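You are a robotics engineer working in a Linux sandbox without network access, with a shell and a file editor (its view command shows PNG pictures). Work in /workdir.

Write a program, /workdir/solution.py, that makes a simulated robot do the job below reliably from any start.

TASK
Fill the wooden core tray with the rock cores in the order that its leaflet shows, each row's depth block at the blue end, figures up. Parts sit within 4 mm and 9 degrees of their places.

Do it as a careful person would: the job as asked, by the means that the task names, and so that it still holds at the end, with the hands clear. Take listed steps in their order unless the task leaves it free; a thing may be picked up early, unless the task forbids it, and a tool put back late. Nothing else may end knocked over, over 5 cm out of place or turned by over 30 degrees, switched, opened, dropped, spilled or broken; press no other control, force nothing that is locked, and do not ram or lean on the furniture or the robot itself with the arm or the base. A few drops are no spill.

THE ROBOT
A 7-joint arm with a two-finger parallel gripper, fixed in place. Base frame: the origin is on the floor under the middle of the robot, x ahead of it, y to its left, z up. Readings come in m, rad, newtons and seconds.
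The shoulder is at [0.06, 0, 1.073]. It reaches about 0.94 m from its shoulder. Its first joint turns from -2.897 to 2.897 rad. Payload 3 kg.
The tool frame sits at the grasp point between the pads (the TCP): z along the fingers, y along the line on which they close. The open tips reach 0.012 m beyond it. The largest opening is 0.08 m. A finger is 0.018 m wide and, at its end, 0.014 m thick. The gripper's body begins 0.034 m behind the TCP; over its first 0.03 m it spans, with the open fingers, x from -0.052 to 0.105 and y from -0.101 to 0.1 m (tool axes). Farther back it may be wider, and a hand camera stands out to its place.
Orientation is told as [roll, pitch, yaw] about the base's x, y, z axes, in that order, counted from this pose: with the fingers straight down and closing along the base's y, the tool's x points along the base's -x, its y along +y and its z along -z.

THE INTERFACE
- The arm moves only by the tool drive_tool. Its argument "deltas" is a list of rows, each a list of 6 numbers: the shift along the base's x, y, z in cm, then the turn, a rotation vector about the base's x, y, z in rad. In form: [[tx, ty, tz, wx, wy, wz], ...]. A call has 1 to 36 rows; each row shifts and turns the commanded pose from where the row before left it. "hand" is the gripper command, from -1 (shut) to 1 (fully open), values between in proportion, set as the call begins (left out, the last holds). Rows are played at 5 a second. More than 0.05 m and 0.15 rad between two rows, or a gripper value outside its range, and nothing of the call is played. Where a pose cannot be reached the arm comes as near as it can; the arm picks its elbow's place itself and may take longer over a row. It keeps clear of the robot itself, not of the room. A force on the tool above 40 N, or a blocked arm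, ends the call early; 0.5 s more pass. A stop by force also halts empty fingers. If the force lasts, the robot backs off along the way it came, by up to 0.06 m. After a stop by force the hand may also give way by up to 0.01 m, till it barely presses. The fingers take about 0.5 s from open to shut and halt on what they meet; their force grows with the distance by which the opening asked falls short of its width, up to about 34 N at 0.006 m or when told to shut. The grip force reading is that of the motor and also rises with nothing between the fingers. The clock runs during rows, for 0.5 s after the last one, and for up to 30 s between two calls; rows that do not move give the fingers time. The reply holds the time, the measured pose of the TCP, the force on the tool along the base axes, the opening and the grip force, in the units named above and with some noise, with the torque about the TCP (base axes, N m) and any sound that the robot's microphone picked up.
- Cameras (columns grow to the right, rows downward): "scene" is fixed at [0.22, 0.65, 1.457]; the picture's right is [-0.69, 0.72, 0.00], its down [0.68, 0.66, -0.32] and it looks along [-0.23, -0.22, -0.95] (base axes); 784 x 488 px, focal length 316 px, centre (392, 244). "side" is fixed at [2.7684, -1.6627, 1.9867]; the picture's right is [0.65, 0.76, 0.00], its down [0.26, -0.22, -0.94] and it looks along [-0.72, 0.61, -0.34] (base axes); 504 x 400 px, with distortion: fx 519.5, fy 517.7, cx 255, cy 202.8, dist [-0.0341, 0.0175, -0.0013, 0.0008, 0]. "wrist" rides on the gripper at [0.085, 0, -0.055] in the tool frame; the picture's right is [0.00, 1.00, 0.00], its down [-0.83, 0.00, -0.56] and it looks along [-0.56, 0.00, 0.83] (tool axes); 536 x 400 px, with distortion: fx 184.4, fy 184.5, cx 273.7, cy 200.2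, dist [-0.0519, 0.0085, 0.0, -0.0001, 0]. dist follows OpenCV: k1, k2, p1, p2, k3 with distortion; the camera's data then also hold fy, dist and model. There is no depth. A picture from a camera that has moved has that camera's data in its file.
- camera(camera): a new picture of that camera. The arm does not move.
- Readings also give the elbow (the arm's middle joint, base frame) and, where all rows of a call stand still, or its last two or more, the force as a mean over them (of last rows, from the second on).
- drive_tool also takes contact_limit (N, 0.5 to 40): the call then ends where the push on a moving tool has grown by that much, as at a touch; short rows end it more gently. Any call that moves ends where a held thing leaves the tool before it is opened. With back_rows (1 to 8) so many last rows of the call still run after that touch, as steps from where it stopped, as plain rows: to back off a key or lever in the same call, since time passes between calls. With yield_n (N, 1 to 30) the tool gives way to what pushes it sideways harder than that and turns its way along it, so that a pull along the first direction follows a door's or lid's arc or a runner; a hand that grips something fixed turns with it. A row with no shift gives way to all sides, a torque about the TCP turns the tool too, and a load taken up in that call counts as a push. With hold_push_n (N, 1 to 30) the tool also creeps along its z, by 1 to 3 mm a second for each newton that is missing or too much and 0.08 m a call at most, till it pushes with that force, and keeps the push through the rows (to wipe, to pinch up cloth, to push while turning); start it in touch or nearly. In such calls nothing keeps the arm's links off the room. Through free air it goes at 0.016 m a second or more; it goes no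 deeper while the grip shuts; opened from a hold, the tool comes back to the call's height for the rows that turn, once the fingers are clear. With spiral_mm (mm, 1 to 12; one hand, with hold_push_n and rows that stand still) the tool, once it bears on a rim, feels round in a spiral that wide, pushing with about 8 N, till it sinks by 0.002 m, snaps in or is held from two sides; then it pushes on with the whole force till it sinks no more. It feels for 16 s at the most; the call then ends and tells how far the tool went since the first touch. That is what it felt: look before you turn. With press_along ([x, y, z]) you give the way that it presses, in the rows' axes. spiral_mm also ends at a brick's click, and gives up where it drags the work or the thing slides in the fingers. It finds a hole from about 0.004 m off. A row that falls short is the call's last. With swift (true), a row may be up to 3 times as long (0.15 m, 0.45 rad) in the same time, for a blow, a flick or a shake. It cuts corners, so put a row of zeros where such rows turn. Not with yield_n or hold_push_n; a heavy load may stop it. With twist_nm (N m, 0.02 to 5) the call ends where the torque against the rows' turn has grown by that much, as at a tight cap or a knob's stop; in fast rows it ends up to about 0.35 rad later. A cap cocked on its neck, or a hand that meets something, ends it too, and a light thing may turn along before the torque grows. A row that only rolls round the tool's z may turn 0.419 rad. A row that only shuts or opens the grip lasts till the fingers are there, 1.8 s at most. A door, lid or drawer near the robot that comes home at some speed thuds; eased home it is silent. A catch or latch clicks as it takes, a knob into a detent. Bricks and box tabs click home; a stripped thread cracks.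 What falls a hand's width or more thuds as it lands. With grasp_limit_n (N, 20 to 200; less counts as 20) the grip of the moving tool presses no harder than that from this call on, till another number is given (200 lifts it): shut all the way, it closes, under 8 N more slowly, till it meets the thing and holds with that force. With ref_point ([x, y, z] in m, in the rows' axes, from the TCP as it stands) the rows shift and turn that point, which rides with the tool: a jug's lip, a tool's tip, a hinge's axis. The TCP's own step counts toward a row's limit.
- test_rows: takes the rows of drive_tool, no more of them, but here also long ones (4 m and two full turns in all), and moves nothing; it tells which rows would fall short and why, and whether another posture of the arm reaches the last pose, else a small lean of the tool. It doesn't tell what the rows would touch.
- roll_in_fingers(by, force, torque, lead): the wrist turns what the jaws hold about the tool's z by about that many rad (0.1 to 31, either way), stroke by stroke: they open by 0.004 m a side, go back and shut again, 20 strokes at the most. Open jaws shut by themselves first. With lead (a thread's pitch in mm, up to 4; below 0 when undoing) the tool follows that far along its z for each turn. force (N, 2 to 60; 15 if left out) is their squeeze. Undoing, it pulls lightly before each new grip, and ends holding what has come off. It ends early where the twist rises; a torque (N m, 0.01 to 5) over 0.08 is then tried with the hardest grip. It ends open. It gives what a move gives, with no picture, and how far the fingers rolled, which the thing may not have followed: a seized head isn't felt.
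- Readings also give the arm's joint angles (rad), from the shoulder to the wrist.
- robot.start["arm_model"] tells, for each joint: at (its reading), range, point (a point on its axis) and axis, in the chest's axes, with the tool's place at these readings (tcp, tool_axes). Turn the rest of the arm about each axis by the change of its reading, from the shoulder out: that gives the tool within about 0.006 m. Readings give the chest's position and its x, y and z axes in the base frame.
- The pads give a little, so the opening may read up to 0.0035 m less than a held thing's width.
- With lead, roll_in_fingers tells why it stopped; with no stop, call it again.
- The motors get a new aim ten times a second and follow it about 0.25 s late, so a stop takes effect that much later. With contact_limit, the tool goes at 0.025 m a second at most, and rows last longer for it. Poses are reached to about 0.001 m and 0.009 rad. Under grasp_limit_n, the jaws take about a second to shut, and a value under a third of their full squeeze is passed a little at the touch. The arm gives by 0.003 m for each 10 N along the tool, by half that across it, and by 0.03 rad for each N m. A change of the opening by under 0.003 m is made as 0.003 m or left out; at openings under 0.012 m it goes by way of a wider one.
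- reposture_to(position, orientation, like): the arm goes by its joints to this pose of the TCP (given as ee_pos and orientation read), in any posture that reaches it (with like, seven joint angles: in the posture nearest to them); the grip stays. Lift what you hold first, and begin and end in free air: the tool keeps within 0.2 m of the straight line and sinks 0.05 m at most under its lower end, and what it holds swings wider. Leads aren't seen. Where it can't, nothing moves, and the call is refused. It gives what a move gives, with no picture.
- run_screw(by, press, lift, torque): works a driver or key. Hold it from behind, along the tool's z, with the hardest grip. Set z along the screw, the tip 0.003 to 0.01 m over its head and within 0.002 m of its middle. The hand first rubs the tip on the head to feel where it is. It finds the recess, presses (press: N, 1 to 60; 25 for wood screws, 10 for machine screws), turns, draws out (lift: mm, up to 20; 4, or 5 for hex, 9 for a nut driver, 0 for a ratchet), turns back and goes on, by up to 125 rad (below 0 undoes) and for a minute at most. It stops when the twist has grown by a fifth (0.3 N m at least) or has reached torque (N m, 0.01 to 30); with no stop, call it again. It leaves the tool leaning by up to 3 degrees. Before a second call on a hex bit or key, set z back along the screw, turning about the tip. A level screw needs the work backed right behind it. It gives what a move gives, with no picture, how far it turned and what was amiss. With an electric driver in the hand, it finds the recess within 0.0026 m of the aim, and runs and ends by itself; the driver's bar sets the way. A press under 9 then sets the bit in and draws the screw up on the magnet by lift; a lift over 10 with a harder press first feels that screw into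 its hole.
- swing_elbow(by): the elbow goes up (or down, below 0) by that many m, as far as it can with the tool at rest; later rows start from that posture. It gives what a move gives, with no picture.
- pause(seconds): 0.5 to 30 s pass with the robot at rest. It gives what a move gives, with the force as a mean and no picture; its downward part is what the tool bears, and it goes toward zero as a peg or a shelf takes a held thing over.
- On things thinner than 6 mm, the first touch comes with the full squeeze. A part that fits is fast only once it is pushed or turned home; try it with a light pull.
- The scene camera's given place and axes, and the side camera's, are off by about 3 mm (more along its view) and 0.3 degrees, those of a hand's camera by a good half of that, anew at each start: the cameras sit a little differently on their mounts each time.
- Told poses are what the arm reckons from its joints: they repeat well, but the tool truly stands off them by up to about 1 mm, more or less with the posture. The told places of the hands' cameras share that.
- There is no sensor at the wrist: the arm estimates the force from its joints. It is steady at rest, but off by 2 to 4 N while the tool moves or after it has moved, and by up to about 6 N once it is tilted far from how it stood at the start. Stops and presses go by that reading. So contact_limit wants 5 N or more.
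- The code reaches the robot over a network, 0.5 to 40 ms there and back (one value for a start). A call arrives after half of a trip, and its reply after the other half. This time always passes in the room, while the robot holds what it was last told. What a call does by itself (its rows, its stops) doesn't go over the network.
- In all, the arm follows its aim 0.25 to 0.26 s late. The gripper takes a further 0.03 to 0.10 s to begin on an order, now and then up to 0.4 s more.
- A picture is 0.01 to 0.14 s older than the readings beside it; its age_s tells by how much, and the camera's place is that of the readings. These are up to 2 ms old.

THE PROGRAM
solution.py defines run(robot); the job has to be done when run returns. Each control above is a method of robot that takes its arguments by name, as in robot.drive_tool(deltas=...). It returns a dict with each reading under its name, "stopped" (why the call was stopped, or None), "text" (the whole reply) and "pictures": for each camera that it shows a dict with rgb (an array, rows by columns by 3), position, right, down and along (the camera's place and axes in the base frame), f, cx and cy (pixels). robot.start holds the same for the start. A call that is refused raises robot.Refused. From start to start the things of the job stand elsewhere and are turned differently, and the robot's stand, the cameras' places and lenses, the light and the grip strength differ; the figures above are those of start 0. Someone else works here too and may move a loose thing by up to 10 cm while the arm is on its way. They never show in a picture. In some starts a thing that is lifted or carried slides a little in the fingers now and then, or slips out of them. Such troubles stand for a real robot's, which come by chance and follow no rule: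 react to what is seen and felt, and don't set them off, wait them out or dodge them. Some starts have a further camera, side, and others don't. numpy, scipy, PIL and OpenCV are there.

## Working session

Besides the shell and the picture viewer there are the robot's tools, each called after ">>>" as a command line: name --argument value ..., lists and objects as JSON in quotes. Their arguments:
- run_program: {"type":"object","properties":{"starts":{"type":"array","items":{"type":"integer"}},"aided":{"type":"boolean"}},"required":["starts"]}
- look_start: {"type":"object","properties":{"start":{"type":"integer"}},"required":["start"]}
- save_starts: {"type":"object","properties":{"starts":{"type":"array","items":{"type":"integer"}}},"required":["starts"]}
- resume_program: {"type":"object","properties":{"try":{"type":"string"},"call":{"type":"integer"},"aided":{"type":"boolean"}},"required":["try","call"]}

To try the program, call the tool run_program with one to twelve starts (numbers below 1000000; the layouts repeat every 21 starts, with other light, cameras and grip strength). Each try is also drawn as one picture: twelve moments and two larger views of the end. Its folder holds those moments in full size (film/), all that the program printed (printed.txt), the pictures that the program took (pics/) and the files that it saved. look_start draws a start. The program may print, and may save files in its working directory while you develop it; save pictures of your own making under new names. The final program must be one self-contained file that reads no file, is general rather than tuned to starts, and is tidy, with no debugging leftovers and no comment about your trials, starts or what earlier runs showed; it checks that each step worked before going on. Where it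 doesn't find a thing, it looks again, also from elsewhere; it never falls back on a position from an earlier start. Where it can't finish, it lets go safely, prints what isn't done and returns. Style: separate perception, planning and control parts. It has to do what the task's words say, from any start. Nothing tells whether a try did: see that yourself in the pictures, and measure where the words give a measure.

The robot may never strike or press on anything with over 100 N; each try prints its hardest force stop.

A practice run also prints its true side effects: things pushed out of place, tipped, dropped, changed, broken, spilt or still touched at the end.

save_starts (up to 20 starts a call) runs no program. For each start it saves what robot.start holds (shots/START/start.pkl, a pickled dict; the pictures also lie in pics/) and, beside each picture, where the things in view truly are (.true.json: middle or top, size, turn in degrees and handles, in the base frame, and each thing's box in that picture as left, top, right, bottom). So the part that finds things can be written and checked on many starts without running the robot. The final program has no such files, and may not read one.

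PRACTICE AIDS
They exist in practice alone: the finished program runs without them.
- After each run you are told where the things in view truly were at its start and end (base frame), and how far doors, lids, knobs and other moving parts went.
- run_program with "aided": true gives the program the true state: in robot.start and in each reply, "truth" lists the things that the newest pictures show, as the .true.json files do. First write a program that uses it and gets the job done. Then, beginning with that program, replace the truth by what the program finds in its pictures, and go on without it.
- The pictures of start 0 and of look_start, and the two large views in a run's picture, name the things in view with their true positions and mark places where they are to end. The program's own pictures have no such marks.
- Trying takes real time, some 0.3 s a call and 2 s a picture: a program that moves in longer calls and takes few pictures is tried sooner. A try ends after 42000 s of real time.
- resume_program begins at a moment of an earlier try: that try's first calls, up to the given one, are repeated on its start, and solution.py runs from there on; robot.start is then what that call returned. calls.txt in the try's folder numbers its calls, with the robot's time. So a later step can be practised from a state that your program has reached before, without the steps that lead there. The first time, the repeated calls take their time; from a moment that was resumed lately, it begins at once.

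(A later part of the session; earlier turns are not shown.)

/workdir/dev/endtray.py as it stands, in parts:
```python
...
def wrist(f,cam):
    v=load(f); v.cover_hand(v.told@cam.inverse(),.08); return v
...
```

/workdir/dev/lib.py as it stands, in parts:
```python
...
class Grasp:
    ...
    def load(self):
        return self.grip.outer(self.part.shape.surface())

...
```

```bash
cd /workdir/dev && cat src/h_paths.py src/i_planner.py
```

```text
# ======================================================================================
# Planning: reach and paths
# ======================================================================================

WRIST_BACK, WRIST_SIDE = 0.207, 0.088  # the wrist's centre lies this far behind and beside the TCP
SPAN_RANGE = (0.232, 0.718)  # usable distances from the shoulder to the wrist's centre
TWIST_RANGE = (-2.04, 3.61)  # usable turns of the hand, counted from its camera facing the robot


class Reach:
    """Which tool poses the arm can take. Works on single poses and on arrays of them."""

    def __init__(self, shoulder):
        self.shoulder = np.array(shoulder, float)

    def outward(self, p):
        return unit((p - self.shoulder) * (1, 1, 0))

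    def _ahead(self, p, z):
        way = p - self.shoulder
        return unit(way - z * np.sum(way * z, -1, keepdims=True))

    def span(self, p, R):
        z = R[..., 2]
        return norm(p - WRIST_BACK * z - WRIST_SIDE * self._ahead(p, z) - self.shoulder)

    def twist(self, p, R):
        ahead = self._ahead(p, R[..., 2])
        angle = np.arctan2(-np.sum(ahead * R[..., 1], -1), -np.sum(ahead * R[..., 0], -1))
        lowest = np.mean(TWIST_RANGE) - np.pi
        return (angle - lowest) % (2 * np.pi) + lowest

    def allows(self, p, R):
        span, twist = self.span(p, R), self.twist(p, R)
        bent = dot(self._ahead(p, R[..., 2]), self.outward(p)) > 0.1
        bent &= dot(unit(p - self.shoulder), R[..., 2]) < 0.975
        return (bent & (SPAN_RANGE[0] < span) & (span < SPAN_RANGE[1])
                & (TWIST_RANGE[0] < twist) & (twist < TWIST_RANGE[1]))

    def pose(self, p, z, twist):
        """The tool at p with its fingers along z and its hand turned by `twist`."""
        x = -turn(-z * twist) @ self._ahead(p, z)
        return Pose(p, frame(np.cross(z, x), z))

    def swung(self, pose, angle):
        """The pose to which the arm's first joint takes a pose."""
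        return Pose(self.shoulder, turn(Z * angle)) @ pose.shifted(-self.shoulder)

    def between(self, a, b, share):
        """The pose part way from a to b, with the hand turning the way that its joint allows."""
        p = a.p + share * (b.p - a.p)
        radii = [norm((q - self.shoulder)[:2]) for q in (a.p, b.p, p)]
        p = p + self.outward(p) * max(min(radii[0], radii[1], 0.4) - radii[2], 0)
        z = unit(a.R[:, 2] + share * (b.R[:, 2] - a.R[:, 2]))
        pose = self.pose(p, z, (1 - share) * self.twist(a.p, a.R) + share * self.twist(b.p, b.R))
        return pose.shifted(-self.outward(p) * max(self.span(pose.p, pose.R) - SPAN_RANGE[1], 0))

    def path(self, stations, stride):
        """Poses, one for each row of a call, that ease from station to station."""
        poses = []
        for a, b in itertools.pairwise(stations):
            count = max(1, int(np.ceil(1.3 * norm(b.p - a.p) / stride)))
            while True:
                even = np.arange(1, count + 1) / count
                leg = [self.between(a, b, s) for s in even - 0.04 * np.sin(2 * np.pi * even)]
                steps = np.array([c.step_to(d) for c, d in itertools.pairwise([a] + leg)])
                excess = max(norm(steps[:, 3:]).max() / 0.14, norm(steps[:, :3]).max() / 0.048)
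                if excess <= 1 or count > 150:
                    break
                count = int(count * excess) + 1
            poses += leg
        return poses


# ======================================================================================
# Planning: views, grasps and routes
# ======================================================================================

FULL_GAP = 0.08
TOOL_DOWN = np.diag([-1.0, 1.0, -1.0])
CARRY_Z = TABLE_Z + 0.064  # whatever travels stays above this
STEEPEST = np.radians(50)  # the hand leans no farther
WORK_AREA = np.array([(-0.56, -0.23), (0.62, 0.42)])  # of the table, in the tray's frame at the start
HAND_BODY = np.vstack([
    Box((0.023, 0.102, 0.013), (0, 0, -0.047)).surface(0.018),
    Box((0.033, 0.102, 0.025), (0, 0, -0.085)).surface(0.03),
    Box((0.039, 0.024, 0.031), (0.064, 0, -0.079)).surface(0.02),  # camera
    Box((0.016, 0.036, 0.033), (-0.037, 0, -0.077)).surface(0.018),
    Box((0.060, 0.060, 0.080), (0, 0, -0.190)).surface(0.05),  # wrist
])
HAND_CORNERS = HAND_BODY[ConvexHull(HAND_BODY).vertices]
LEAFLET_STAND = Box(LEAFLET_HALF + (0.004, 0.004, 0.08), -0.078 * Z)

# Camera places for measuring the tray: x, y, z in its frame, the hand's turn and its lean.
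TRAY_VIEWS = ((0, -0.03, 0.28, 1.57, -0.3), (0, -0.05, 0.22, 1.57, 0.4), (-0.14, 0, 0.2, 0.25, 0),
              (0, 0.06, 0.22, 4.41, -0.3), (0.14, 0, 0.2, 3.14, 0))


def finger_points(gap):
    levels = np.array([0.0122, 0.006, 0, -0.006, -0.013, -0.021, -0.033])
    thickness = np.interp(-levels, *np.transpose(FINGER_PROFILE) * [[-1], [1]])
    return np.array([(x * FINGER_HALF_WIDTH, side * (gap / 2 + share * thick), z)
                     for z, thick in zip(levels, thickness)
                     for x, side, share in itertools.product((-1, 0, 1), (-1, 1), (0, 0.5, 1))])


def placed(points, p, R):
    """The points of a frame, for each of its poses p, R."""
    return p[:, None] + points @ R.transpose(0, 2, 1)


def cheapest(costs, surcharge, chunk=60):
    """Index of the least cost plus surcharge, which is worked out only where it may matter."""
    best, least = None, np.inf
    order = np.argsort(costs)
    for start in range(0, len(order), chunk):
        indices = order[start:start + chunk]
        if costs[indices[0]] >= least:
            break
        totals = costs[indices] + surcharge(indices)
        if totals.min() < least:
            best, least = indices[totals.argmin()], totals.min()
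    return best


class Grasp:
    """A way to take a part: the tool's pose and opening, and how the part then sits in the tool."""

    def __init__(self, part, tool, width, opening):
        self.part, self.tool, self.width, self.opening = part, tool, width, opening
        grip = tool.inverse() @ part.pose
        if part.is_core and abs(grip.R[1, 0]) > 0.7:
            grip.R = frame(X, -Z)
        elif part.is_core:
            top = unit(np.cross(grip.R[:, 0], Y))
            grip.R = frame(Y, -top * np.sign(top[2] + 1e-9))
        if grip.R[0, 0] < 0:
            grip.R = grip.R * (-1, -1, 1)
        self.grip = grip

    def load(self):
        return self.grip.outer(self.part.shape.surface())

    def upper_side(self):
        """The side of the part, in the tool's axes, that is to be up when it is set down."""
        sides = np.vstack([self.grip.R.T, -self.grip.R.T])
        return sides[2] if sides[2, 2] < -0.55 else sides[sides[:, 2].argmin()]

    def sequel(self):
        """In the tool's frame, the next grasp once the part is set down, and the angle by which it leans."""
        up, (axis, _, top) = self.upper_side(), self.grip.R.T
        aside, lean = axis if abs(up @ top) > 0.5 else top, STEEPEST * (up @ top < 0.5)
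        back = np.cos(lean) * up + np.sin(lean) * aside
        height = self.part.shape.extent(up @ self.grip.R) - 0.01 * (not lean)
        return Pose(self.grip.p + up * height, frame(np.cross(up, aside), -back)), lean

    def suits_tray(self):
        """Whether the part, so held, can be let go just above the tray's floor."""
        tips = self.grip.inner(finger_points(self.width))
        drop = DIVIDER_TOP - self.part.place[2] - tips[:, 2].min()
        beside_wall = tips[tips[:, 2] + self.part.place[2] + max(drop, 0) < END_TOP, 0] + self.part.place[0]
        return (abs(self.grip.R[1, 1]) > 0.9 and self.grip.R[2, 2] < -0.94 and drop < 0.007
                and np.all(np.abs(beside_wall) < ROW_LENGTH / 2))


class Planner:
    """Chooses tool poses that the arm can reach and that keep the hand off the things of the scene."""

    def __init__(self, scene, reach, camera):
        self.scene, self.reach, self.camera = scene, reach, camera
        self.failures = []  # tool poses at which something went wrong

    def _handicap(self, p, R):
        """The cost of poses p, R that are out of reach, nearly so, or like ones that have failed."""
        costs = 60 * np.maximum(self.reach.span(p, R) - 0.705, 0)
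        costs += 5 * np.maximum(np.abs(self.reach.twist(p, R) - np.mean(TWIST_RANGE)) - 2.65, 0)
        for pose in self.failures:
            costs += 1.5 * (np.einsum("nij,ij->n", R, pose.R) > 2.9) * (norm(p - pose.p) < 0.04)
        over_table = p[:, 2] + (R[:, 2] @ HAND_CORNERS.T).min(1) > TABLE_Z
        return np.where(self.reach.allows(p, R) & over_table, costs, np.inf)

    def _distance(self, points, without, within=0.04):
        """For each row of points, how far they stay from the bodies and from the walls round the table."""
        scene = self.scene
        flat = scene.table.inner(points)[..., :2]
        low, high = np.minimum(WORK_AREA[0], scene.span[0] - 0.11), np.maximum(WORK_AREA[1], scene.span[1] + 0.11)
        least = np.minimum(flat[..., 0] - low[0], (high - flat).min(-1)).min(1) + 0.015
        rows = np.broadcast_to(np.arange(len(points))[:, None], points.shape[:2])
        least = np.minimum(least, Body(LEAFLET_STAND, scene.leaflet.pose).distance(points).min(1))
        bodies = scene.bodies(scene.leaflet, *without)
        low = points[..., 2] < max(body.pose.p[2] for body in bodies) + 0.05 + within
        points, rows = points[low], rows[low]
        for body in bodies:
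            near = dot(points - body.pose.p, points - body.pose.p) < (norm(body.shape.half) + within) ** 2
            np.minimum.at(least, rows[near], body.distance(points[near]))
        return least

    def clearance(self, p, R, fingers, without=(), floor=np.inf):
        """The hand's clearance at poses p, R. Under the fingers, the ground is no higher than `floor`."""
        body, fingers = placed(HAND_BODY, p, R), placed(fingers, p, R)
        ground = self.scene.ground.height
        return np.min([self._distance(body, without) - 0.002,
                       self._distance(fingers, without),
                       (body[..., 2] - ground(body)).min(1),
                       4 * (fingers[..., 2] - np.minimum(ground(fingers), floor)).min(1),
                       norm((body - self.reach.shoulder)[..., :2]).min(1) - 0.14], 0)

    # ---- views ----

    def tray_view(self, x, y, z, yaw, lean):
        R = self.scene.tray.pose.R @ turn(Z * yaw) @ turn(-Y * lean) @ TOOL_DOWN
        p = self.scene.tray.pose.outer(np.array([x, y, z])) - R @ self.camera.p
        while self.reach.span(p, R) > 0.68:
            p = p - 0.01 * self.reach.outward(p)
        return self.reach.pose(p, R[:, 2], np.clip(self.reach.twist(p, R), *TWIST_RANGE))

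    def vantage(self, target, way, distance, like):
        """A pose, turned much as `like`, whose camera sees the target from about `way` and `distance`."""
        yaw, lean, down, aside, farther = lattice(np.arange(24) * np.pi / 12, (-0.6, -0.3, 0, 0.3, 0.6),
                                                  (0.1, 0.3, 0.5), (-0.35, 0, 0.35), (1, 1.3, 1.7)).T
        R = turn((yaw + bearing(like.R[:, 1]))[:, None] * Z) @ turn(lean[:, None] * Y) @ TOOL_DOWN
        sights = np.einsum("nij,nj->ni", R, unit(np.column_stack([-np.sin(down), aside, np.cos(down)])))
        p = target - sights * distance * farther[:, None] - R @ self.camera.p
        costs = (norm(sights + way) + 0.3 * np.abs(lean) + 0.3 * np.abs(aside) + farther
                 + 0.15 * np.abs(self.reach.twist(p, R) - self.reach.twist(like.p, like.R)) + self._handicap(p, R))
        costs[(self.reach.span(p, R) > 0.69) | (p[:, 2] < CARRY_Z + 0.035)] = np.inf
        fingers = finger_points(FULL_GAP)
        best = cheapest(costs, lambda k: np.where(self.clearance(p[k], R[k], fingers) > 0.018, 0, np.inf))
        return None if best is None else Pose(p[best], R[best])

    # ---- grasps ----

    @staticmethod
    def _closings(part):
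        """Lines along which the fingers may close on the part, with its width there and a cost."""
        axis = part.pose.R[:, 0]
        if not part.is_core:
            return [(part.pose.R[:, k], 2 * BLOCK_HALF[k], float(k != 1))
                    for k in range(3) if abs(part.pose.R[2, k]) < 0.72]
        if abs(axis[2]) > 0.9:
            return [(unit(np.cross(heading(a), axis)), 2 * CORE_RADIUS, 0) for a in np.arange(8) * np.pi / 8]
        side = unit(np.cross(Z, axis))
        closings = [(turn(axis * roll) @ side, 2 * CORE_RADIUS, 1.5 * abs(roll) + 6 * roll ** 2)
                    for roll in np.linspace(-0.4, 0.4, 9)]
        if part.length < FULL_GAP - 0.006:
            closings += [(turn(Z * yaw) @ axis, part.length, 1.3 + 8 * abs(yaw)) for yaw in (0, -0.13, 0.13)]
        return closings

    def _grasp_options(self, part):
        """Arrays of tool places, tool axes, widths, openings and costs."""
        options = []
        top = part.pose.R[:, 2]
        toppled = abs(part.pose.R[2, 0]) > 0.9 if part.is_core else top[2] < 0.7
        for (line, width, cost), sign in itertools.product(self._closings(part), (-1, 1)):
            y = sign * line
            up = unit((Z if toppled or abs(top @ y) > 0.7 else top) @ (np.eye(3) - np.outer(y, y)))
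            ahead = np.cross(up, y)
            high, long = part.shape.extent(up @ part.pose.R), part.shape.extent(ahead @ part.pose.R)
            if part.is_core and not toppled:
                rises, shift = np.array([0.006, 0.0075, 0.009]), 0
            else:
                rises, shift = high - np.array([0.007, 0.012, 0.004, 0.001]), 0.003
            shifts = [shift] + [s for s in (0, -0.007, 0.007, -0.014, 0.014, -0.022, 0.022) if abs(s) < long - 0.008]
            pitch, along, rise, margin = lattice(
                np.linspace(-STEEPEST, STEEPEST, 21), np.unique(shifts), rises, (0.007, 0.004, 0.002)).T
            back = np.outer(np.cos(pitch), up) + np.outer(np.sin(pitch), ahead)
            p = part.pose.p + np.outer(along, ahead) + np.outer(rise, up)
            opening = np.minimum(width + 2 * margin, FULL_GAP)
            costs = cost + 30 * np.abs(along - shift) + 150 * np.abs(rise - rises[0]) + 0.0012 / margin
            if not toppled:
                costs += 1.5 * np.abs(pitch) + (np.abs(pitch) > 0.2) + 0.2 * (np.abs(pitch) > 0.01)
            else:
                rights = np.abs(np.sin(pitch)) if part.is_core or top[2] < -0.7 else back @ top
                costs += np.where(rights > 0.7, 4 * (1 - rights), 4 + 1.5 * np.abs(pitch))
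            options.append((p, frame(y, -back), np.full(len(p), width), opening, costs))
        return [np.concatenate(column) for column in zip(*options)]

    def grasp(self, part, without=()):
        """The best grasp of the part; None if there is none."""
        p, R, widths, openings, costs = self._grasp_options(part)
        costs += self._handicap(p, R) + 0.03 * np.abs(self.reach.twist(p, R) - 1.2)
        costs[~self.reach.allows(p + 0.06 * Z, R)] = np.inf
        fingers = {opening: finger_points(opening) for opening in np.unique(openings)}

        def surcharge(k):
            points = np.array([fingers[opening] for opening in openings[k]])
            room = np.min([self.clearance(p[k] + lift * Z, R[k], points, (part, *without), part.bottom() + 0.005)
                           for lift in (0, 0.012, 0.06)], 0)
            room = np.minimum(room, part.distance(placed(HAND_BODY, p[k], R[k])).min(1) + 0.002)
            return np.where(room > -0.0005, 300 * np.maximum(0.004 - room, 0), np.inf)

        best = cheapest(costs, surcharge)
        return None if best is None else Grasp(part, Pose(p[best], R[best]), widths[best], openings[best])

    def hindrance(self, part):
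        """A neighbour that is best taken away so that the part can be grasped; None if dragging is better."""
        movable = [other for other in self.scene.neighbours(part, 0.035) if self.grasp(other)]
        movable.sort(key=lambda other: (self.scene.is_seated(other), self.grasp(part, [other]) is None))
        if movable and not (self.scene.is_seated(movable[0]) and self.drag(part)):
            return movable[0]
        return None

    def _free_spots(self, part, near, wanted):
        """Bare spots of the table, and a cost for how far each is from `near` and from having the room wanted."""
        scene = self.scene
        spots = scene.ground.grid[::3, ::3].reshape(-1, 3)
        flat, radius = scene.table.inner(spots)[:, :2], norm((spots - self.reach.shoulder)[:, :2])
        inside = np.minimum(flat - WORK_AREA[0], WORK_AREA[1] - flat).min(1) - 0.02 * (1 + part.is_core)
        usable = (inside > 0) & (radius > 0.3) & (radius < 0.74) & scene.ground.is_bare(spots)
        spots = spots[usable]
        room = self._distance(spots[:, None] + 0.02 * Z, [part], wanted)
        costs = (2.5 * norm(spots - near) + norm(spots - scene.tray.pose.p) + 2.5 * np.maximum(1 - room / wanted, 0)
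                 + 15 * np.maximum(0.07 - inside[usable], 0) + 4 * np.maximum(0.42 - radius[usable], 0))
        return spots[room > 0.025], costs[room > 0.025]

    def set_down(self, grasp, tool):
        """A tool pose that stands the held part on a free spot, right way up or ready to be righted."""
        scene, part, grip = self.scene, grasp.part, grasp.grip
        up, (sequel, next_lean) = grasp.upper_side(), grasp.sequel()
        pitch = np.arctan2(up[0], -up[2])
        spots, spot_costs = self._free_spots(part, tool.p, 0.12 if max(next_lean, abs(pitch)) > 0.5 else 0.06)
        tipping = np.arctan2(*part.shape.extent(np.array([np.cross(Y, up), up]) @ grip.R))
        leans = np.unique(np.minimum(np.linspace(0, 0.62 * tipping, 4), abs(pitch)))  # from which it drops level
        spot, yaw, lean = lattice(np.arange(len(spots)), np.arange(16) * np.pi / 8, leans).T
        spot, upright = spot.astype(int), scene.table.R @ turn(yaw[:, None] * Z) @ TOOL_DOWN

        def standing(R):
            return spots[spot] + part.shape.extent((R @ grip.R)[:, 2])[:, None] * Z - R @ grip.p, R

        p, R = standing(upright @ turn((pitch - np.sign(pitch) * lean)[:, None] * Y))
        level_p, level_R = standing(upright @ turn(pitch * Y))
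        tools = [(p, R), (level_p + level_R @ sequel.p, level_R @ sequel.R)]
        costs = spot_costs[spot] + 5 * lean + 0.1 * np.abs(self.reach.twist(p, R) - self.reach.twist(tool.p, tool.R))
        costs += sum(self._handicap(at + lift * Z, axes) for at, axes in tools for lift in (0, 0.07))
        fingers = finger_points(np.clip(grasp.width + 0.014, 0.05, FULL_GAP))

        def surcharge(k):
            load = placed(grasp.load(), p[k], R[k])
            around = load + 0.012 * unit(load - load.mean(1, keepdims=True))
            hand = np.array([self.clearance(at[k] + 0.002 * Z, axes[k], fingers, [part]) for at, axes in tools])
            return (np.where(hand > 0.003, 100 * np.maximum(0.008 - hand, 0), np.inf).sum(0)
                    + 150 * np.maximum(0.03 - self._distance(load, [part]), 0)
                    + 10 * np.mean(~scene.ground.is_bare(around), 1))

        best = cheapest(costs, surcharge)
        return None if best is None else Pose(p[best], R[best])

    def _drag_steps(self, part):
        """Steps that take a seated part to its place, or another towards where it can be grasped; best first."""
        tray, points = self.scene.tray.pose, part.bulk()
        if self.scene.is_seated(part):
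            along = self.scene.misfit(part)[0][0]
            return [-along * tray.R[:, 0]] if abs(along) > 0.002 else []
        ways = np.array([tray.R @ heading(angle) for angle in np.arange(16) * np.pi / 8])
        ends = at_height(part.pose.p, part.bottom() + 0.025) + 0.025 * ways
        ways = ways[np.argsort(0.1 * norm(ends - tray.p) - self._distance(ends[:, None], [part]).clip(0, 0.06))]
        touching = min(self._distance(points[None], [part])[0], 0) - 0.002
        steps = []
        for length in (0.012, *np.arange(0.025, 0.25, 0.025)):
            ways = ways[self._distance(points + length * ways[:, None], [part]) > touching]
            if length > 0.02:
                steps = steps or list(length * ways)
                good = [way for way in ways if self.grasp(part.at(part.pose.shifted(length * way)), [part])]
                if good:
                    return [min(length, 0.06) * way for way in good] + steps
        return steps

    def drag(self, part):
        """Tool poses between which the shut fingers drag the part by its top; None if they cannot."""
        yaw, lean = lattice(np.arange(16) * np.pi / 8, (0, 0.3, 0.6)).T
        R = self.scene.tray.pose.R @ turn(yaw[:, None] * Z) @ TOOL_DOWN @ turn(lean[:, None] * Y)
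        fingers = finger_points(0)
        p = at_height(part.pose.p, 2 * part.pose.p[2] - part.bottom()) - np.outer((R[:, 2] @ fingers.T).min(1), Z)
        for step in self._drag_steps(part):
            room = np.min([self.clearance(p + share * step, R, fingers, [part]) for share in (0, 0.5, 1)], 0)
            costs = self._handicap(p, R) + lean + np.where(room > 0, 100 * np.maximum(0.004 - room, 0), np.inf)
            if np.isfinite(costs.min()):
                start = Pose(p[costs.argmin()], R[costs.argmin()])
                return start, start.shifted(step)
        return None

    def seat(self, grasp, x, lift=0.0):
        """The tool pose that has the held part at x in its row, `lift` over its seat or where it is let go.

        The fingers open with a jerk, so they stay off the walls and the parts in the next row."""
        part = grasp.part
        tips = grasp.grip.inner(finger_points(grasp.width))[:, 2].min()
        y = part.place[1] + (0 if lift else 0.001 * np.sign(part.place[1]))
        z = max(part.place[2] + lift, DIVIDER_TOP + (0.0019 if part.is_core else 0.008) - tips)
        return self.scene.tray.pose @ Pose((x, y, z)) @ grasp.grip.inverse()

    def lowering(self, grasp, nudge):
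        """Tool poses that take the held part down into its row, `nudge` off where it would go.

        It goes down well clear of what is next to it and is then moved along the row, shoving on a
        neighbour that is a little in its way. A row's last cores end a little towards the blue end,
        which leaves room at the end wall."""
        part, clear = grasp.part, 0.004
        low, high = self.scene.room_for(part)
        wall = (ROW_LENGTH - part.length) / 2
        x = np.clip(low + 0.0005, part.place[0] - 0.0008 * (part in part.row[-3:]), part.place[0])
        x = np.clip(x, -wall + 0.0015, wall - 0.0015) + nudge
        entry = np.clip(np.clip(x, -wall + clear, wall - clear), low + clear, high - clear)
        if high - low < 2 * clear:
            entry = (low + high) / 2 + nudge
        lift = END_TOP - FLOOR_TOP + 0.003 if abs(entry) > wall - clear + 0.001 else 0.017
        return [self.seat(grasp, *station) for station in ((entry, 0.044), (entry, lift), (x, lift), (x, 0))]

    # ---- routes ----

    def raised(self, tool, points):
        """The pose straight above, at which the hand and the given points of the tool are at carrying height."""
        return tool.shifted(Z * max(CARRY_Z - tool.outer(np.vstack([points, HAND_BODY]))[:, 2].min(), 0))

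    def route(self, start, goal, points):
        """Stations that lead to the goal, with a detour towards the robot or upward where needed.

        A hand that leans outward is set upright on the way, or the forearm might roll over."""
        routes, table = [], self.scene.table
        detours = ((0, 0), (0, 0.02), (0.05, 0), (0.1, 0), (0.05, 0.04), (0.16, 0.01), (0, 0.07),
                   (0.1, 0.07), (0.22, 0.03), (0.16, 0.12), (0.05, 0.25))
        leaning_out = max(self.reach.outward(end.p) @ end.R[:, 2] for end in (start, goal)) > 0.35
        winding = leaning_out and (norm(start.p - goal.p) > 0.1 or start.R[:, 2] @ goal.R[:, 2] < 0.95)
        for (back, up), upright in itertools.product(detours, (winding, not winding)):
            vias = [end.shifted(up * Z - np.clip(table.inner(end.p)[1] + 0.04, 0, back) * table.R[:, 1])
                    for end in (start, goal)]
            if upright:
                middle = self.reach.between(*vias, 0.5)
                vias.insert(1, self.reach.pose(middle.p, -Z, self.reach.twist(middle.p, middle.R)))
            stations = [via for via in vias if min(norm(via.p - start.p), norm(via.p - goal.p)) > 0] + [goal]
            poses = [start] + self.reach.path([start, *stations], 0.02)
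            p, R = np.array([pose.p for pose in poses]), np.array([pose.R for pose in poses])
            room = self.clearance(p, R, points)
            least = room.min() - 0.006 * (not self.reach.allows(p[2:-1], R[2:-1]).all())
            if least == room.min() >= min(0.009, room[0] - 0.001, room[-1] - 0.001):
                return stations
            routes.append((min(least, 0.006), stations))
        return max(routes, key=lambda route: route[0])[1]
```

```bash
cd /workdir/runs/031_start210 && head -5 calls.txt | cut -c1-300; awk '{print}' calls.txt | sed -n 225,275p | cut -c1-220; cat ../../dev/slips.py; cat ../../dev/build.sh
```

```text
1 0.1 s camera
2 3.0 s drive_tool
3 3.0 s camera
4 5.1 s drive_tool
5 5.1 s camera
225 415.9 s camera
226 417.2 s drive_tool
227 419.7 s drive_tool
228 421.2 s drive_tool
229 422.7 s drive_tool
230 424.2 s drive_tool
231 425.8 s drive_tool
232 425.8 s camera
233 430.2 s drive_tool
234 430.2 s camera
235 432.0 s drive_tool
236 432.0 s camera
237 434.3 s drive_tool
238 434.3 s camera
239 435.7 s drive_tool
240 435.7 s camera
241 437.8 s drive_tool
242 437.8 s camera
243 440.5 s drive_tool
244 440.5 s camera
245 442.3 s drive_tool
246 442.3 s camera
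247 443.9 s drive_tool
248 447.4 s drive_tool
249 448.9 s drive_tool
250 451.0 s drive_tool
251 453.8 s drive_tool
252 454.9 s drive_tool
253 454.9 s camera
254 456.5 s drive_tool
255 456.5 s camera
256 458.1 s drive_tool
257 458.2 s camera
258 467.0 s drive_tool
259 467.0 s camera
260 468.9 s drive_tool
261 468.9 s camera
262 470.7 s drive_tool
263 470.7 s camera
264 474.9 s drive_tool
265 474.9 s camera
266 477.1 s drive_tool
267 477.1 s camera
268 479.2 s drive_tool
269 479.2 s camera
270 483.0 s drive_tool
271 483.0 s camera
272 485.2 s drive_tool
273 485.3 s camera
274 488.1 s drive_tool
275 488.1 s camera
"""all slips: where, how fast, where the part went"""
from replay import *
import sys,re
for f in sorted(sum([glob.glob(f'/workdir/runs/{a}*/log.pkl') for a in sys.argv[1:]],[])):
    D=open(f.replace('log.pkl','dbg.txt')).read()
    if 'left the fingers' not in D: continue
    L=pickle.load(open(f,'rb')); arm=Arm(Fake(L)); P={p.name:p for p in planned_parts()}
    tray=Pose(*[d['notes']['state']['tray'] for n,k,d in L if 'state' in d.get('notes',{})][-1])
    for m in re.finditer(r'\[(\d+)\] SETBACK the (.*) left the fingers',D):
        i=int(m[1]); p=P[m[2]]
        while i>0 and 'left the tool' not in (L[i][2].get('stopped') or '') and int(m[1])-i<3: i-=1
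        n,kw,d=L[i]; arm._read(d); row=re.search(r'row (\d+)',d['stopped'] or 'row 1'); row=int(row[1]); v=np.array(kw.get('deltas',[[0]*6]))[row-1]
        later=[t for n,k,e in L[i:i+12] for t in e.get('truth',[]) if t['name']==tname(p)]
        k=[q.name for q in planned_parts()].index(p.name); seen=[e['notes']['state']['parts'][k] for n,kk,e in L[i:i+60] if 'state' in e.get('notes',{})]; seen=[s for s in seen if s]
        if not later and seen: later=[{'centre':seen[0][0]}]
        later=later[-1:]
        print(f[14:-8],i,short(p),'at',np.round(tray.inner(arm.tool.p),3),'row',row,'/',len(kw.get('deltas',[])),'v',np.round(v[:3]@tray.R*5),'axis',np.round(arm.tool.R[:,0]@tray.R,1)[:2],'->',[np.round(tray.inner(np.array(t['centre'])),3).tolist() for t in later])
#!/bin/bash
# usage: build.sh [final]
cd /workdir/dev
cat src/*.py > lib.py
if [ "$1" = final ]; then cp lib.py ../solution.py; else cat lib.py rec.py > ../solution.py; fi
```

```bash
cd /workdir/runs/031_start210/pics && ls | sed -n 225,275p | tr '\n' ' '; python3 - <<'E'
import cv2,glob,numpy as np,json
fs=sorted(glob.glob('*wrist.png'))
print(len(fs), fs[100:135])
E
```

```text
334_wrist.json 334_wrist.png 336_wrist.json 336_wrist.png 339_wrist.json 339_wrist.png 341_wrist.json 341_wrist.png 343_wrist.json 343_wrist.png 345_wrist.json 345_wrist.png 351_wrist.json 351_wrist.png 353_wrist.json 353_wrist.png 355_wrist.json 355_wrist.png 357_wrist.json 357_wrist.png 359_wrist.json 359_wrist.png 362_wrist.json 362_wrist.png 364_wrist.json 364_wrist.png 366_wrist.json 366_wrist.png 368_wrist.json 368_wrist.png 370_wrist.json 370_wrist.png 372_wrist.json 372_wrist.png 374_wrist.json 374_wrist.png 376_wrist.json 376_wrist.png 378_wrist.json 378_wrist.png 380_wrist.json 380_wrist.png 382_wrist.json 382_wrist.png 385_wrist.json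 385_wrist.png 387_wrist.json 387_wrist.png 389_wrist.json 389_wrist.png 391_wrist.json 345 ['315_wrist.png', '317_wrist.png', '320_wrist.png', '322_wrist.png', '324_wrist.png', '326_wrist.png', '328_wrist.png', '330_wrist.png', '332_wrist.png', '334_wrist.png', '336_wrist.png', '339_wrist.png', '341_wrist.png', '343_wrist.png', '345_wrist.png', '351_wrist.png', '353_wrist.png', '355_wrist.png', '357_wrist.png', '359_wrist.png', '362_wrist.png', '364_wrist.png', '366_wrist.png', '368_wrist.png', '370_wrist.png', '372_wrist.png', '374_wrist.png', '376_wrist.png', '378_wrist.png', '380_wrist.png', '382_wrist.png', '385_wrist.png', '387_wrist.png', '389_wrist.png', '391_wrist.png']
```

```bash
cd /workdir/runs/031_start210/pics && python3 - <<'E'
import cv2,glob,numpy as np,json
ims=[]
for n in (232,234,236,238,240,242,244,246,253,255,257,259):
    try:
        im=cv2.imread(f'{n:03d}_wrist.png'); j=json.load(open(f'{n:03d}_wrist.json'))
    except Exception as e: print(n,e); continue
    print(n,np.round(j['position'],3),np.round(j['along'],2))
    cv2.putText(im,str(n),(5,25),0,0.9,(255,0,255),2); ims.append(cv2.resize(im,None,fx=.75,fy=.75))
while len(ims)%4: ims.append(ims[0]*0)
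cv2.imwrite('/workdir/dev/o.png',np.vstack([np.hstack(ims[i:i+4]) for i in range(0,len(ims),4)]))
E
```

```text
232 [Errno 2] No such file or directory: '232_wrist.json'
234 [Errno 2] No such file or directory: '234_wrist.json'
236 [Errno 2] No such file or directory: '236_wrist.json'
238 [Errno 2] No such file or directory: '238_wrist.json'
240 [Errno 2] No such file or directory: '240_wrist.json'
242 [Errno 2] No such file or directory: '242_wrist.json'
244 [Errno 2] No such file or directory: '244_wrist.json'
246 [Errno 2] No such file or directory: '246_wrist.json'
253 [0.838 0.335 0.878] [-0.49  0.28 -0.82]
255 [Errno 2] No such file or directory: '255_wrist.json'
257 [Errno 2] No such file or directory: '257_wrist.json'
259 [Errno 2] No such file or directory: '259_wrist.json'[ WARN:0@0.017] global loadsave.cpp:275 findDecoder imread_('232_wrist.png'): can't open/read file: check file path/integrity
[ WARN:0@0.017] global loadsave.cpp:275 findDecoder imread_('234_wrist.png'): can't open/read file: check file path/integrity
[ WARN:0@0.017] global loadsave.cpp:275 findDecoder imread_('236_wrist.png'): can't open/read file: check file path/integrity
[ WARN:0@0.017] global loadsave.cpp:275 findDecoder imread_('238_wrist.png'): can't open/read file: check file path/integrity
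[ WARN:0@0.017] global loadsave.cpp:275 findDecoder imread_('240_wrist.png'): can't open/read file: check file path/integrity
[ WARN:0@0.017] global loadsave.cpp:275 findDecoder imread_('242_wrist.png'): can't open/read file: check file path/integrity
[ WARN:0@0.017] global loadsave.cpp:275 findDecoder imread_('244_wrist.png'): can't open/read file: check file path/integrity
[ WARN:0@0.017] global loadsave.cpp:275 findDecoder imread_('246_wrist.png'): can't open/read file: check file path/integrity
[ WARN:0@0.032] global loadsave.cpp:275 findDecoder imread_('255_wrist.png'): can't open/read file: check file path/integrity
[ WARN:0@0.032] global loadsave.cpp:275 findDecoder imread_('257_wrist.png'): can't open/read file: check file path/integrity
[ WARN:0@0.032] global loadsave.cpp:275 findDecoder imread_('259_wrist.png'): can't open/read file: check file path/integrity
```

View /workdir/dev/o.png

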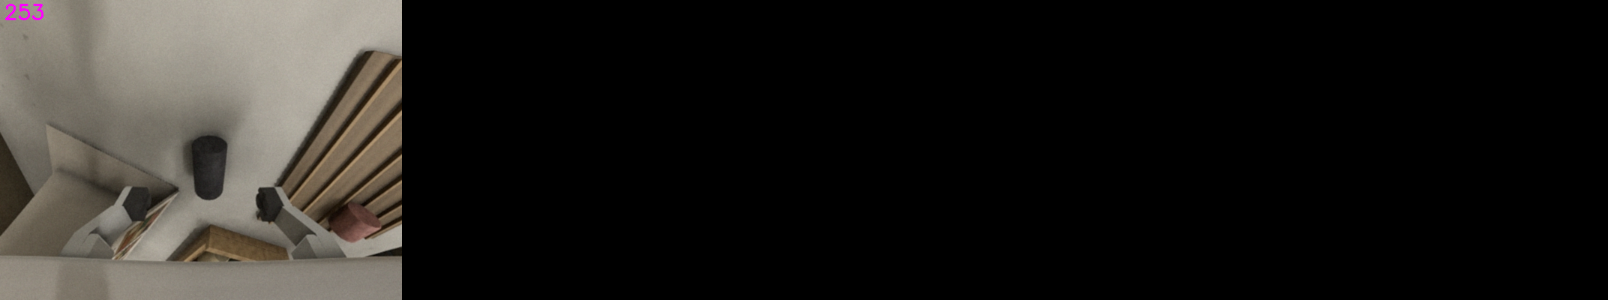

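```bash
cd /workdir/dev && cat > callpics.py <<'E'
"""callpics.py RUN first last : montage of the pictures taken by these calls -> o.png"""
import cv2,glob,numpy as np,json,sys
d='/workdir/runs/'+sys.argv[1]
calls=[int(l.split()[0]) for l in open(d+'/calls.txt') if 'camera' in l]
fs=sorted((f for f in glob.glob(d+'/pics/*.png') if not f.split('/')[-1].startswith('000')),key=lambda f:int(f.split('/')[-1].split('_')[0]))
print(len(calls),len(fs))
ims=[]
for n,f in zip(calls,fs):
    if int(sys.argv[2])<=n<=int(sys.argv[3]):
        im=cv2.resize(cv2.imread(f),(402,300)); j=json.load(open(f[:-3]+'json'))
        print(n,f.split('/')[-1],np.round(j.get('position',0),3),np.round(j.get('along',0),2))
        cv2.putText(im,str(n),(5,25),0,0.8,(255,0,255),2); ims.append(im)
while len(ims)%4: ims.append(ims[0]*0)
cv2.imwrite('/workdir/dev/o.png',np.vstack([np.hstack(ims[i:i+4]) for i in range(0,len(ims),4)]))
E
python3 callpics.py 031_start210 232 259
```

```text
345 345
232 267_wrist.png [0.307 0.513 0.923] [-0.26  0.15 -0.96]
234 270_wrist.png [0.224 0.479 0.917] [-0.21 -0.21 -0.96]
236 272_wrist.png [0.298 0.52  0.872] [-0.49 -0.28 -0.83]
238 274_wrist.png [0.278 0.394 0.938] [-0.48 -0.28 -0.83]
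240 276_wrist.png [0.162 0.405 0.954] [-0.25 -0.15 -0.96]
242 278_wrist.png [0.168 0.505 0.938] [-0.28 -0.48 -0.83]
244 280_wrist.png [0.196 0.424 0.917] [-0.16 -0.25 -0.95]
246 282_wrist.png [0.259 0.48  0.872] [-0.41 -0.38 -0.83]
253 290_wrist.png [0.404 0.417 0.934] [-0.48  0.29 -0.83]
255 292_wrist.png [0.269 0.413 0.942] [-0.28  0.08 -0.96]
257 294_wrist.png [0.304 0.54  0.942] [-0.28  0.08 -0.96]
259 296_wrist.png [0.518 0.423 0.959] [-0.48  0.29 -0.83]
```

View /workdir/dev/o.png

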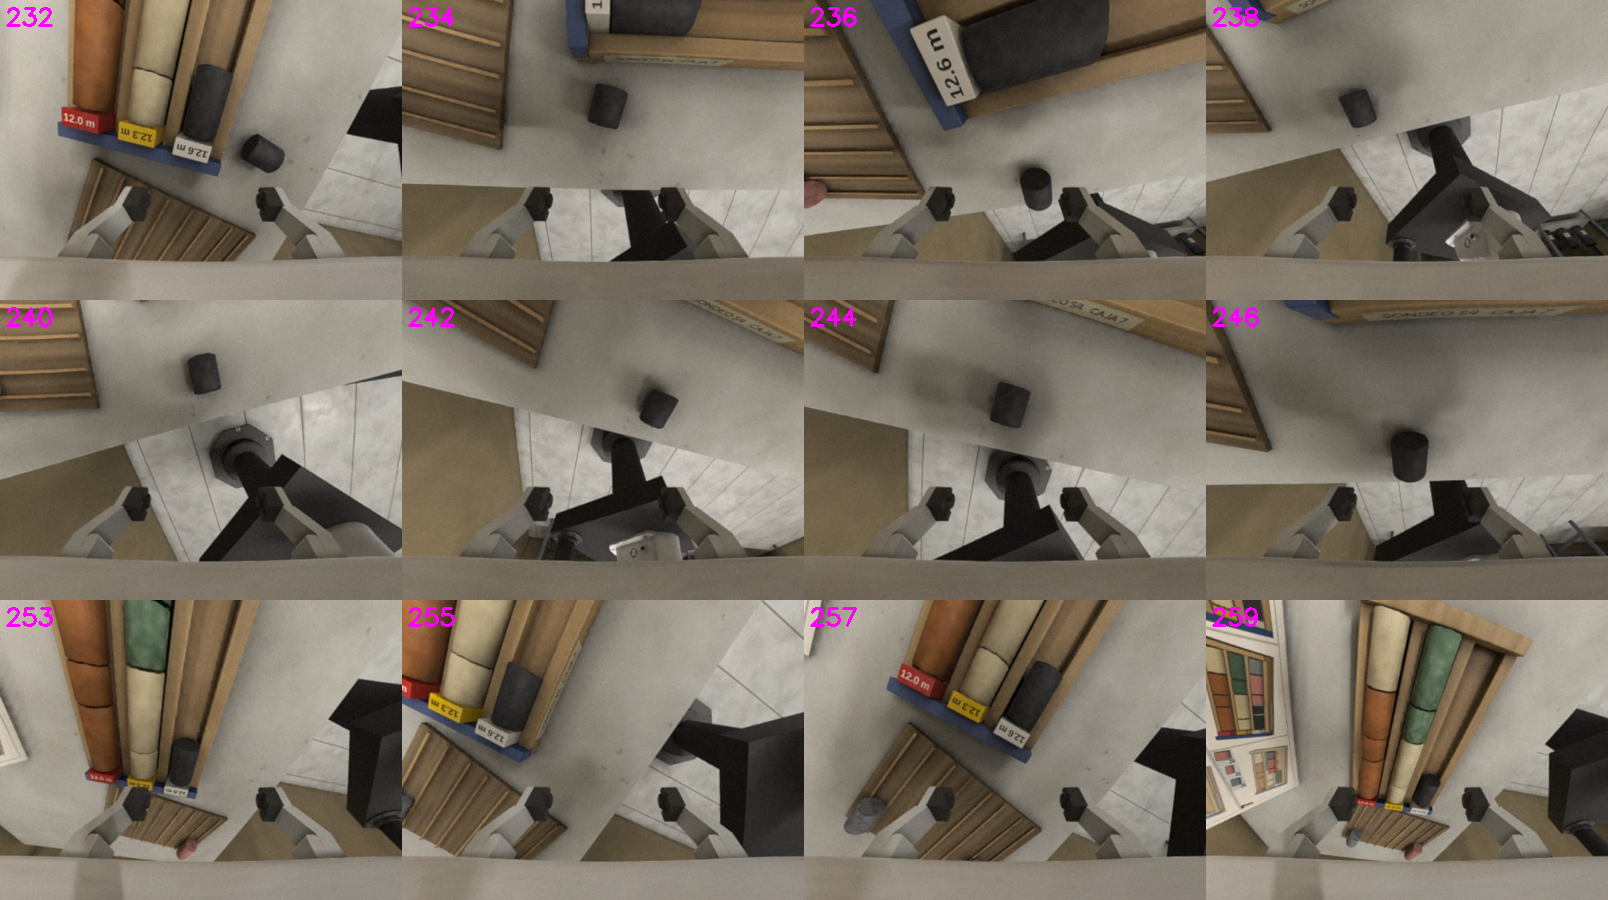

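```bash
cd /workdir/dev && cat > ../solution.py <<'E'
import numpy as np
def run(robot):
    s=robot.start
    print(s['text'][:900])
    for i in range(8):
        r=robot.camera(camera='scene')
        print(i,r.get('clock'),[t['centre'] for t in r.get('truth',[]) if 'short basalt' in t['name']])
        import time
        t=time.process_time()
        while time.process_time()-t<0.15: pass
    r=robot.pause(seconds=1)
    print(r['text'][:600])
E
ls ../runs | cut -c1-3 | uniq -c | tr '\n' ' '; ls ../runs/*/log.pkl | wc -l; df -h /workdir | tail -1; python3 slips.py 0 2>&1 | cut -c1-200
```

```text
      1 003       1 004       1 005      11 006       1 007       1 008       4 009       1 010       4 011       1 012       1 013       1 014       6 015       6 016       1 017       6 018      12 019       1 020       1 021       1 022       1 023       1 024       8 025       7 026       7 027       3 028       7 029       7 030       7 031 63
/dev/vda        252G  7.7G   74G  10% /
009_start1 54 red at [ 0.073 -0.135  0.096] row 7 / 25 v [-6.  5. -0.] axis [ 0.9 -0.5] -> [[0.009, -0.202, 0.01]]
009_start13 37 yell at [-0.112 -0.026  0.096] row 11 / 14 v [-5.  5. -0.] axis [ 1.  -0.2] -> [[-0.075, -0.029, 0.048]]
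009_start13 213 red at [ 0.072 -0.143  0.079] row 6 / 9 v [-0.  0.  4.] axis [ 1.  -0.1] -> [[0.108, -0.15, 0.01]]
009_start13 622 gnei52 at [-0.403  0.159  0.089] row 8 / 8 v [0. 0. 0.] axis [ 1.  -0.1] -> [[-0.373, 0.055, 0.027]]
011_start1 284 gran40 at [0.235 0.007 0.088] row 4 / 20 v [-6. -2. -0.] axis [1.  0.2] -> [[0.258, 0.013, 0.027]]
011_start13 104 sand40 at [ 0.332 -0.198  0.084] row 7 / 8 v [-0. -0.  4.] axis [-0.8 -0.6] -> [[0.366, -0.157, 0.018]]
011_start13 145 sand65 at [-0.294  0.141  0.066] row 5 / 8 v [-0. -0.  5.] axis [ 1.  -0.2] -> [[-0.293, 0.141, 0.026]]
011_start3 71 whit at [-0.137 -0.055  0.095] row 12 / 12 v [0. 0. 0.] axis [1. 0.] -> [[-0.116, -0.056, 0.041]]
011_start3 280 basa68 at [ 0.046 -0.052  0.088] row 17 / 27 v [-9. -0. -0.] axis [1. 0.] -> [[0.084, -0.053, 0.034]]
015_start36 342 red at [ 0.101 -0.124  0.067] row 5 / 9 v [0. 0. 5.] axis [ 0.1 -1. ] -> [[0.096, -0.123, 0.02]]
015_start36 358 red at [-0.014 -0.045  0.096] row 10 / 21 v [-8.  6.  0.] axis [ 0.7 -0.7] -> [[-0.008, -0.051, 0.032]]
015_start36 1384 red at [-0.165  0.01   0.094] row 9 / 13 v [ 4.  7. -0.] axis [1.  0.1] -> [[-0.178, -0.013, 0.02]]
015_start36 1663 whit at [ 0.234 -0.059  0.092] row 8 / 9 v [0. 0. 3.] axis [ 0.7 -0.7] -> [[0.255, -0.083, 0.01]]
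015_start36 1870 basa40 at [-0.055 -0.057  0.091] row 6 / 7 v [0. 0. 3.] axis [ 1. -0.] -> [[-0.056, -0.057, 0.034]]
015_start36 1937 gnei52 at [ 0.106 -0.056  0.081] row 5 / 7 v [0. 0. 4.] axis [ 1. -0.] -> [[0.105, -0.058, 0.034]]
015_start36 1986 schi48 at [ 0.204 -0.046  0.088] row 18 / 30 v [-9.  2. -0.] axis [ 1.  -0.3] -> [[0.223, -0.05, 0.019]]
015_start36 3818 gran40 at [0.224 0.09  0.089] row 7 / 24 v [-7. -4. -0.] axis [ 0.9 -0.3] -> [[0.379, 0.247, 0.019]]
015_start40 276 gran40 at [ 0.257 -0.012  0.08 ] row 6 / 8 v [-0.  0.  4.] axis [ 1.  -0.1] -> [[0.356, -0.016, 0.026]]
015_start40 345 gnei52 at [-0.124 -0.129  0.105] row 22 / 32 v [ 8.  0. -0.] axis [0.9 0.4] -> [[-0.241, -0.297, -0.722]]
016_start33 87 sand95 at [-0.399 -0.118  0.088] row 8 / 8 v [0. 0. 0.] axis [ 1. -0.] -> [[-0.399, -0.118, 0.026]]
016_start33 119 sand40 at [ 0.158 -0.038  0.089] row 17 / 31 v [-8.  5. -0.] axis [ 0.4 -0.9] -> [[0.19, -0.041, 0.018]]
016_start39 117 sand40 at [ 0.211 -0.023  0.088] row 11 / 17 v [ 1.  9. -0.] axis [ 1.  -0.2] -> [[0.21, -0.038, 0.018]]
016_start48 54 red at [-0.028 -0.15   0.096] row 3 / 3 v [0. 0. 0.] axis [ 0.4 -0.9] -> [[0.039, -0.178, 0.009]]
017_start36 261 gran40 at [ 0.202 -0.034  0.088] row 9 / 22 v [-9. -1. -0.] axis [1.  0.3] -> [[0.19, -0.045, 0.02]]
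018_start50 189 schi48 at [-0.391  0.048  0.08 ] row 6 / 8 v [ 0. -0.  4.] axis [ 1.  -0.2] -> [[-0.387, 0.047, 0.026]]
018_start50 255 basa40 at [-0.099 -0.13   0.087] row 7 / 14 v [ 6.  7. -0.] axis [ 1. -0.] -> [[-0.119, -0.145, 0.018]]
018_start53 240 basa40 at [-0.26  -0.089  0.087] row 7 / 8 v [-0. -0.  3.] axis [1. 0.] -> [[-0.262, -0.09, 0.026]]
019_start76 104 sand40 at [ 0.332 -0.199  0.089] row 9 / 9 v [0. 0. 0.] axis [-0.8 -0.6] -> [[0.331, -0.2, 0.018]]
019_start76 119 sand40 at [ 0.218 -0.115  0.089] row 11 / 29 v [-7.  5. -0.] axis [-0.1 -1. ] -> []
025_start78 174 lime96 at [0.418 0.031 0.081] row 6 / 8 v [0. 0. 4.] axis [0.9 0.5] -> [[0.418, 0.031, 0.026]]
025_start79 224 basa68 at [0.25  0.05  0.067] row 5 / 8 v [0. 0. 5.] axis [0.9 0.3] -> [[0.251, 0.05, 0.026]]
025_start81 124 sand40 at [0.167 0.089 0.089] row 7 / 19 v [-8. -2. -0.] axis [ 0.2 -1. ] -> [[0.19, 0.052, 0.02]]
025_start81 158 sand40 at [0.144 0.099 0.089] row 10 / 21 v [-9. -3. -0.] axis [ 0.5 -0.9] -> [[0.262, 0.104, 0.02]]
025_start82 181 lime48 at [-0.256 -0.223  0.088] row 8 / 8 v [0. 0. 0.] axis [ 0.8 -0.6] -> [[-0.263, -0.199, 0.018]]
025_start82 229 schi48 at [-0.379 -0.005  0.08 ] row 6 / 8 v [0. 0. 4.] axis [1.  0.1] -> [[-0.379, -0.006, 0.026]]
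028_start115 36 yell at [-0.131 -0.189  0.084] row 6 / 8 v [-0.  0.  4.] axis [ 0.8 -0.6] -> [[-0.137, -0.182, 0.019]]
```

>>> resume_program --try "031_start210" --call 251 --aided true

```text
start 210: the program ran to its end; ended at 457 s after 9 calls; force stops 0; side effects: ct basalt short on the floor; picture: runs/032_start210/film.png
truly, at the start (base frame, m): red depth block middle [0.337, 0.353, 0.759], turned -112.0 degrees; long sandstone core middle [0.088, 0.739, 0.766], turned -59.0 degrees; short sandstone core middle [0.666, 0.11, 0.766], turned -30.0 degrees; medium sandstone core middle [0.264, 0.716, 0.766], turned -59.0 degrees; medium limestone core middle [0.204, 0.68, 0.766], turned -59.0 degrees; yellow depth block middle [0.204, 0.387, 0.759], turned 42.0 degrees; short limestone core middle [0.12, 0.477, 0.758], turned 137.0 degrees; long limestone core middle [0.7, 0.17, 0.766], turned -30.0 degrees; short schist core middle [0.148, 0.775, 0.766], turned -59.0 degrees; long schist core middle [0.382, 0.283, 0.758], turned -1.0 degrees; white depth block middle [0.288, 0.379, 0.759], turned -18.0 degrees; long basalt core middle [0.739, 0.38, 0.758], turned 159.0 degrees; short basalt core middle [0.222, 0.479, 0.758], turned -150.0 degrees; short granite core middle [0.605, 0.225, 0.766], turned -30.0 degrees; long granite core middle [0.027, 0.703, 0.766], turned -59.0 degrees; gneiss core middle [0.208, 0.81, 0.766], turned -59.0 degrees
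truly, at the end (base frame, m): red depth block middle [0.355, 0.622, 0.774], turned -134.0 degrees; long sandstone core middle [0.397, 0.581, 0.773], turned -45.0 degrees; short sandstone core middle [0.446, 0.532, 0.773], turned -45.0 degrees; medium sandstone core middle [0.483, 0.495, 0.773], turned -45.0 degrees; medium limestone core middle [0.533, 0.445, 0.773], turned -45.0 degrees; yellow depth block middle [0.316, 0.582, 0.774], turned 46.0 degrees; short limestone core middle [0.34, 0.558, 0.773], turned 135.0 degrees; long limestone core middle [0.391, 0.507, 0.773], turned -45.0 degrees; short schist core middle [0.443, 0.455, 0.773], turned -44.0 degrees; long schist core middle [0.49, 0.409, 0.773], turned -45.0 degrees; white depth block middle [0.276, 0.544, 0.774], turned 45.0 degrees; long basalt core middle [0.306, 0.511, 0.773], turned 135.0 degrees; short basalt core middle [0.795, -0.252, 0.018], turned -70.0 degrees; short granite core middle [0.605, 0.225, 0.766], turned -30.0 degrees; long granite core middle [0.027, 0.703, 0.766], turned -59.0 degrees; gneiss core middle [0.208, 0.81, 0.766], turned -59.0 degrees
clock: 453.8
ee_pos: [0.3223, 0.4662, 0.8279]
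orientation: [-0.004, 0.002, 2.606]
ft_force: [-1.6, -0.9, -0.5]
wrist_torque: [-0.05, 0.04, -0.14]
finger_gap: 0.0
gripper_force: 25.2
joint angles: [0.682, 0.408, 0.351, 2.269, -0.29, 0.501, -1.344]
elbow: [0.1941, 0.1459, 1.332]
joints allow a turn about the tool's z of: [4.363, -2.793]
chest position: [-0.0, -0.0, 1.0728]
chest axes: [[1.0, 0.0, 0.0], [0.0, 1.0, 0.0], [0.0, 0.0, 1.0]]
stopped in row 12: the held thing left the tool; the commanded pose is now the measured one
0 None [[0.226, 0.388, 0.758]]
1 None [[0.205, 0.374, 0.758]]
2 None [[0.187, 0.362, 0.758]]
3 None [[0.169, 0.348, 0.752]]
4 None [[0.144, 0.323, 0.568]]
5 None [[0.117, 0.296, 0.066]]
6 None [[0.201, 0.116, 0.115]]
7 None [[0.314, -0.039, 0.029]]
clock: 456.6
ee_pos: [0.3226, 0.466, 0.8279]
orientation: [-0.004, 0.002, 2.606]
ft_force: [-1.1, -0.7, -0.7]
mean force: [-1.06, -0.7, -0.67]
wrist_torque: [-0.01, 0.02, -0.21]
finger_gap: 0.0
gripper_force: 25.3
joint angles: [0.682, 0.408, 0.351, 2.269, -0.291, 0.501, -1.344]
elbow: [0.1941, 0.1459, 1.332]
chest position: [-0.0, -0.0, 1.0728]
chest axes: [[1.0, 0.0, 0.0], [0.0, 1.0, 0.0], [0.0, 0.0, 1.0]]
```

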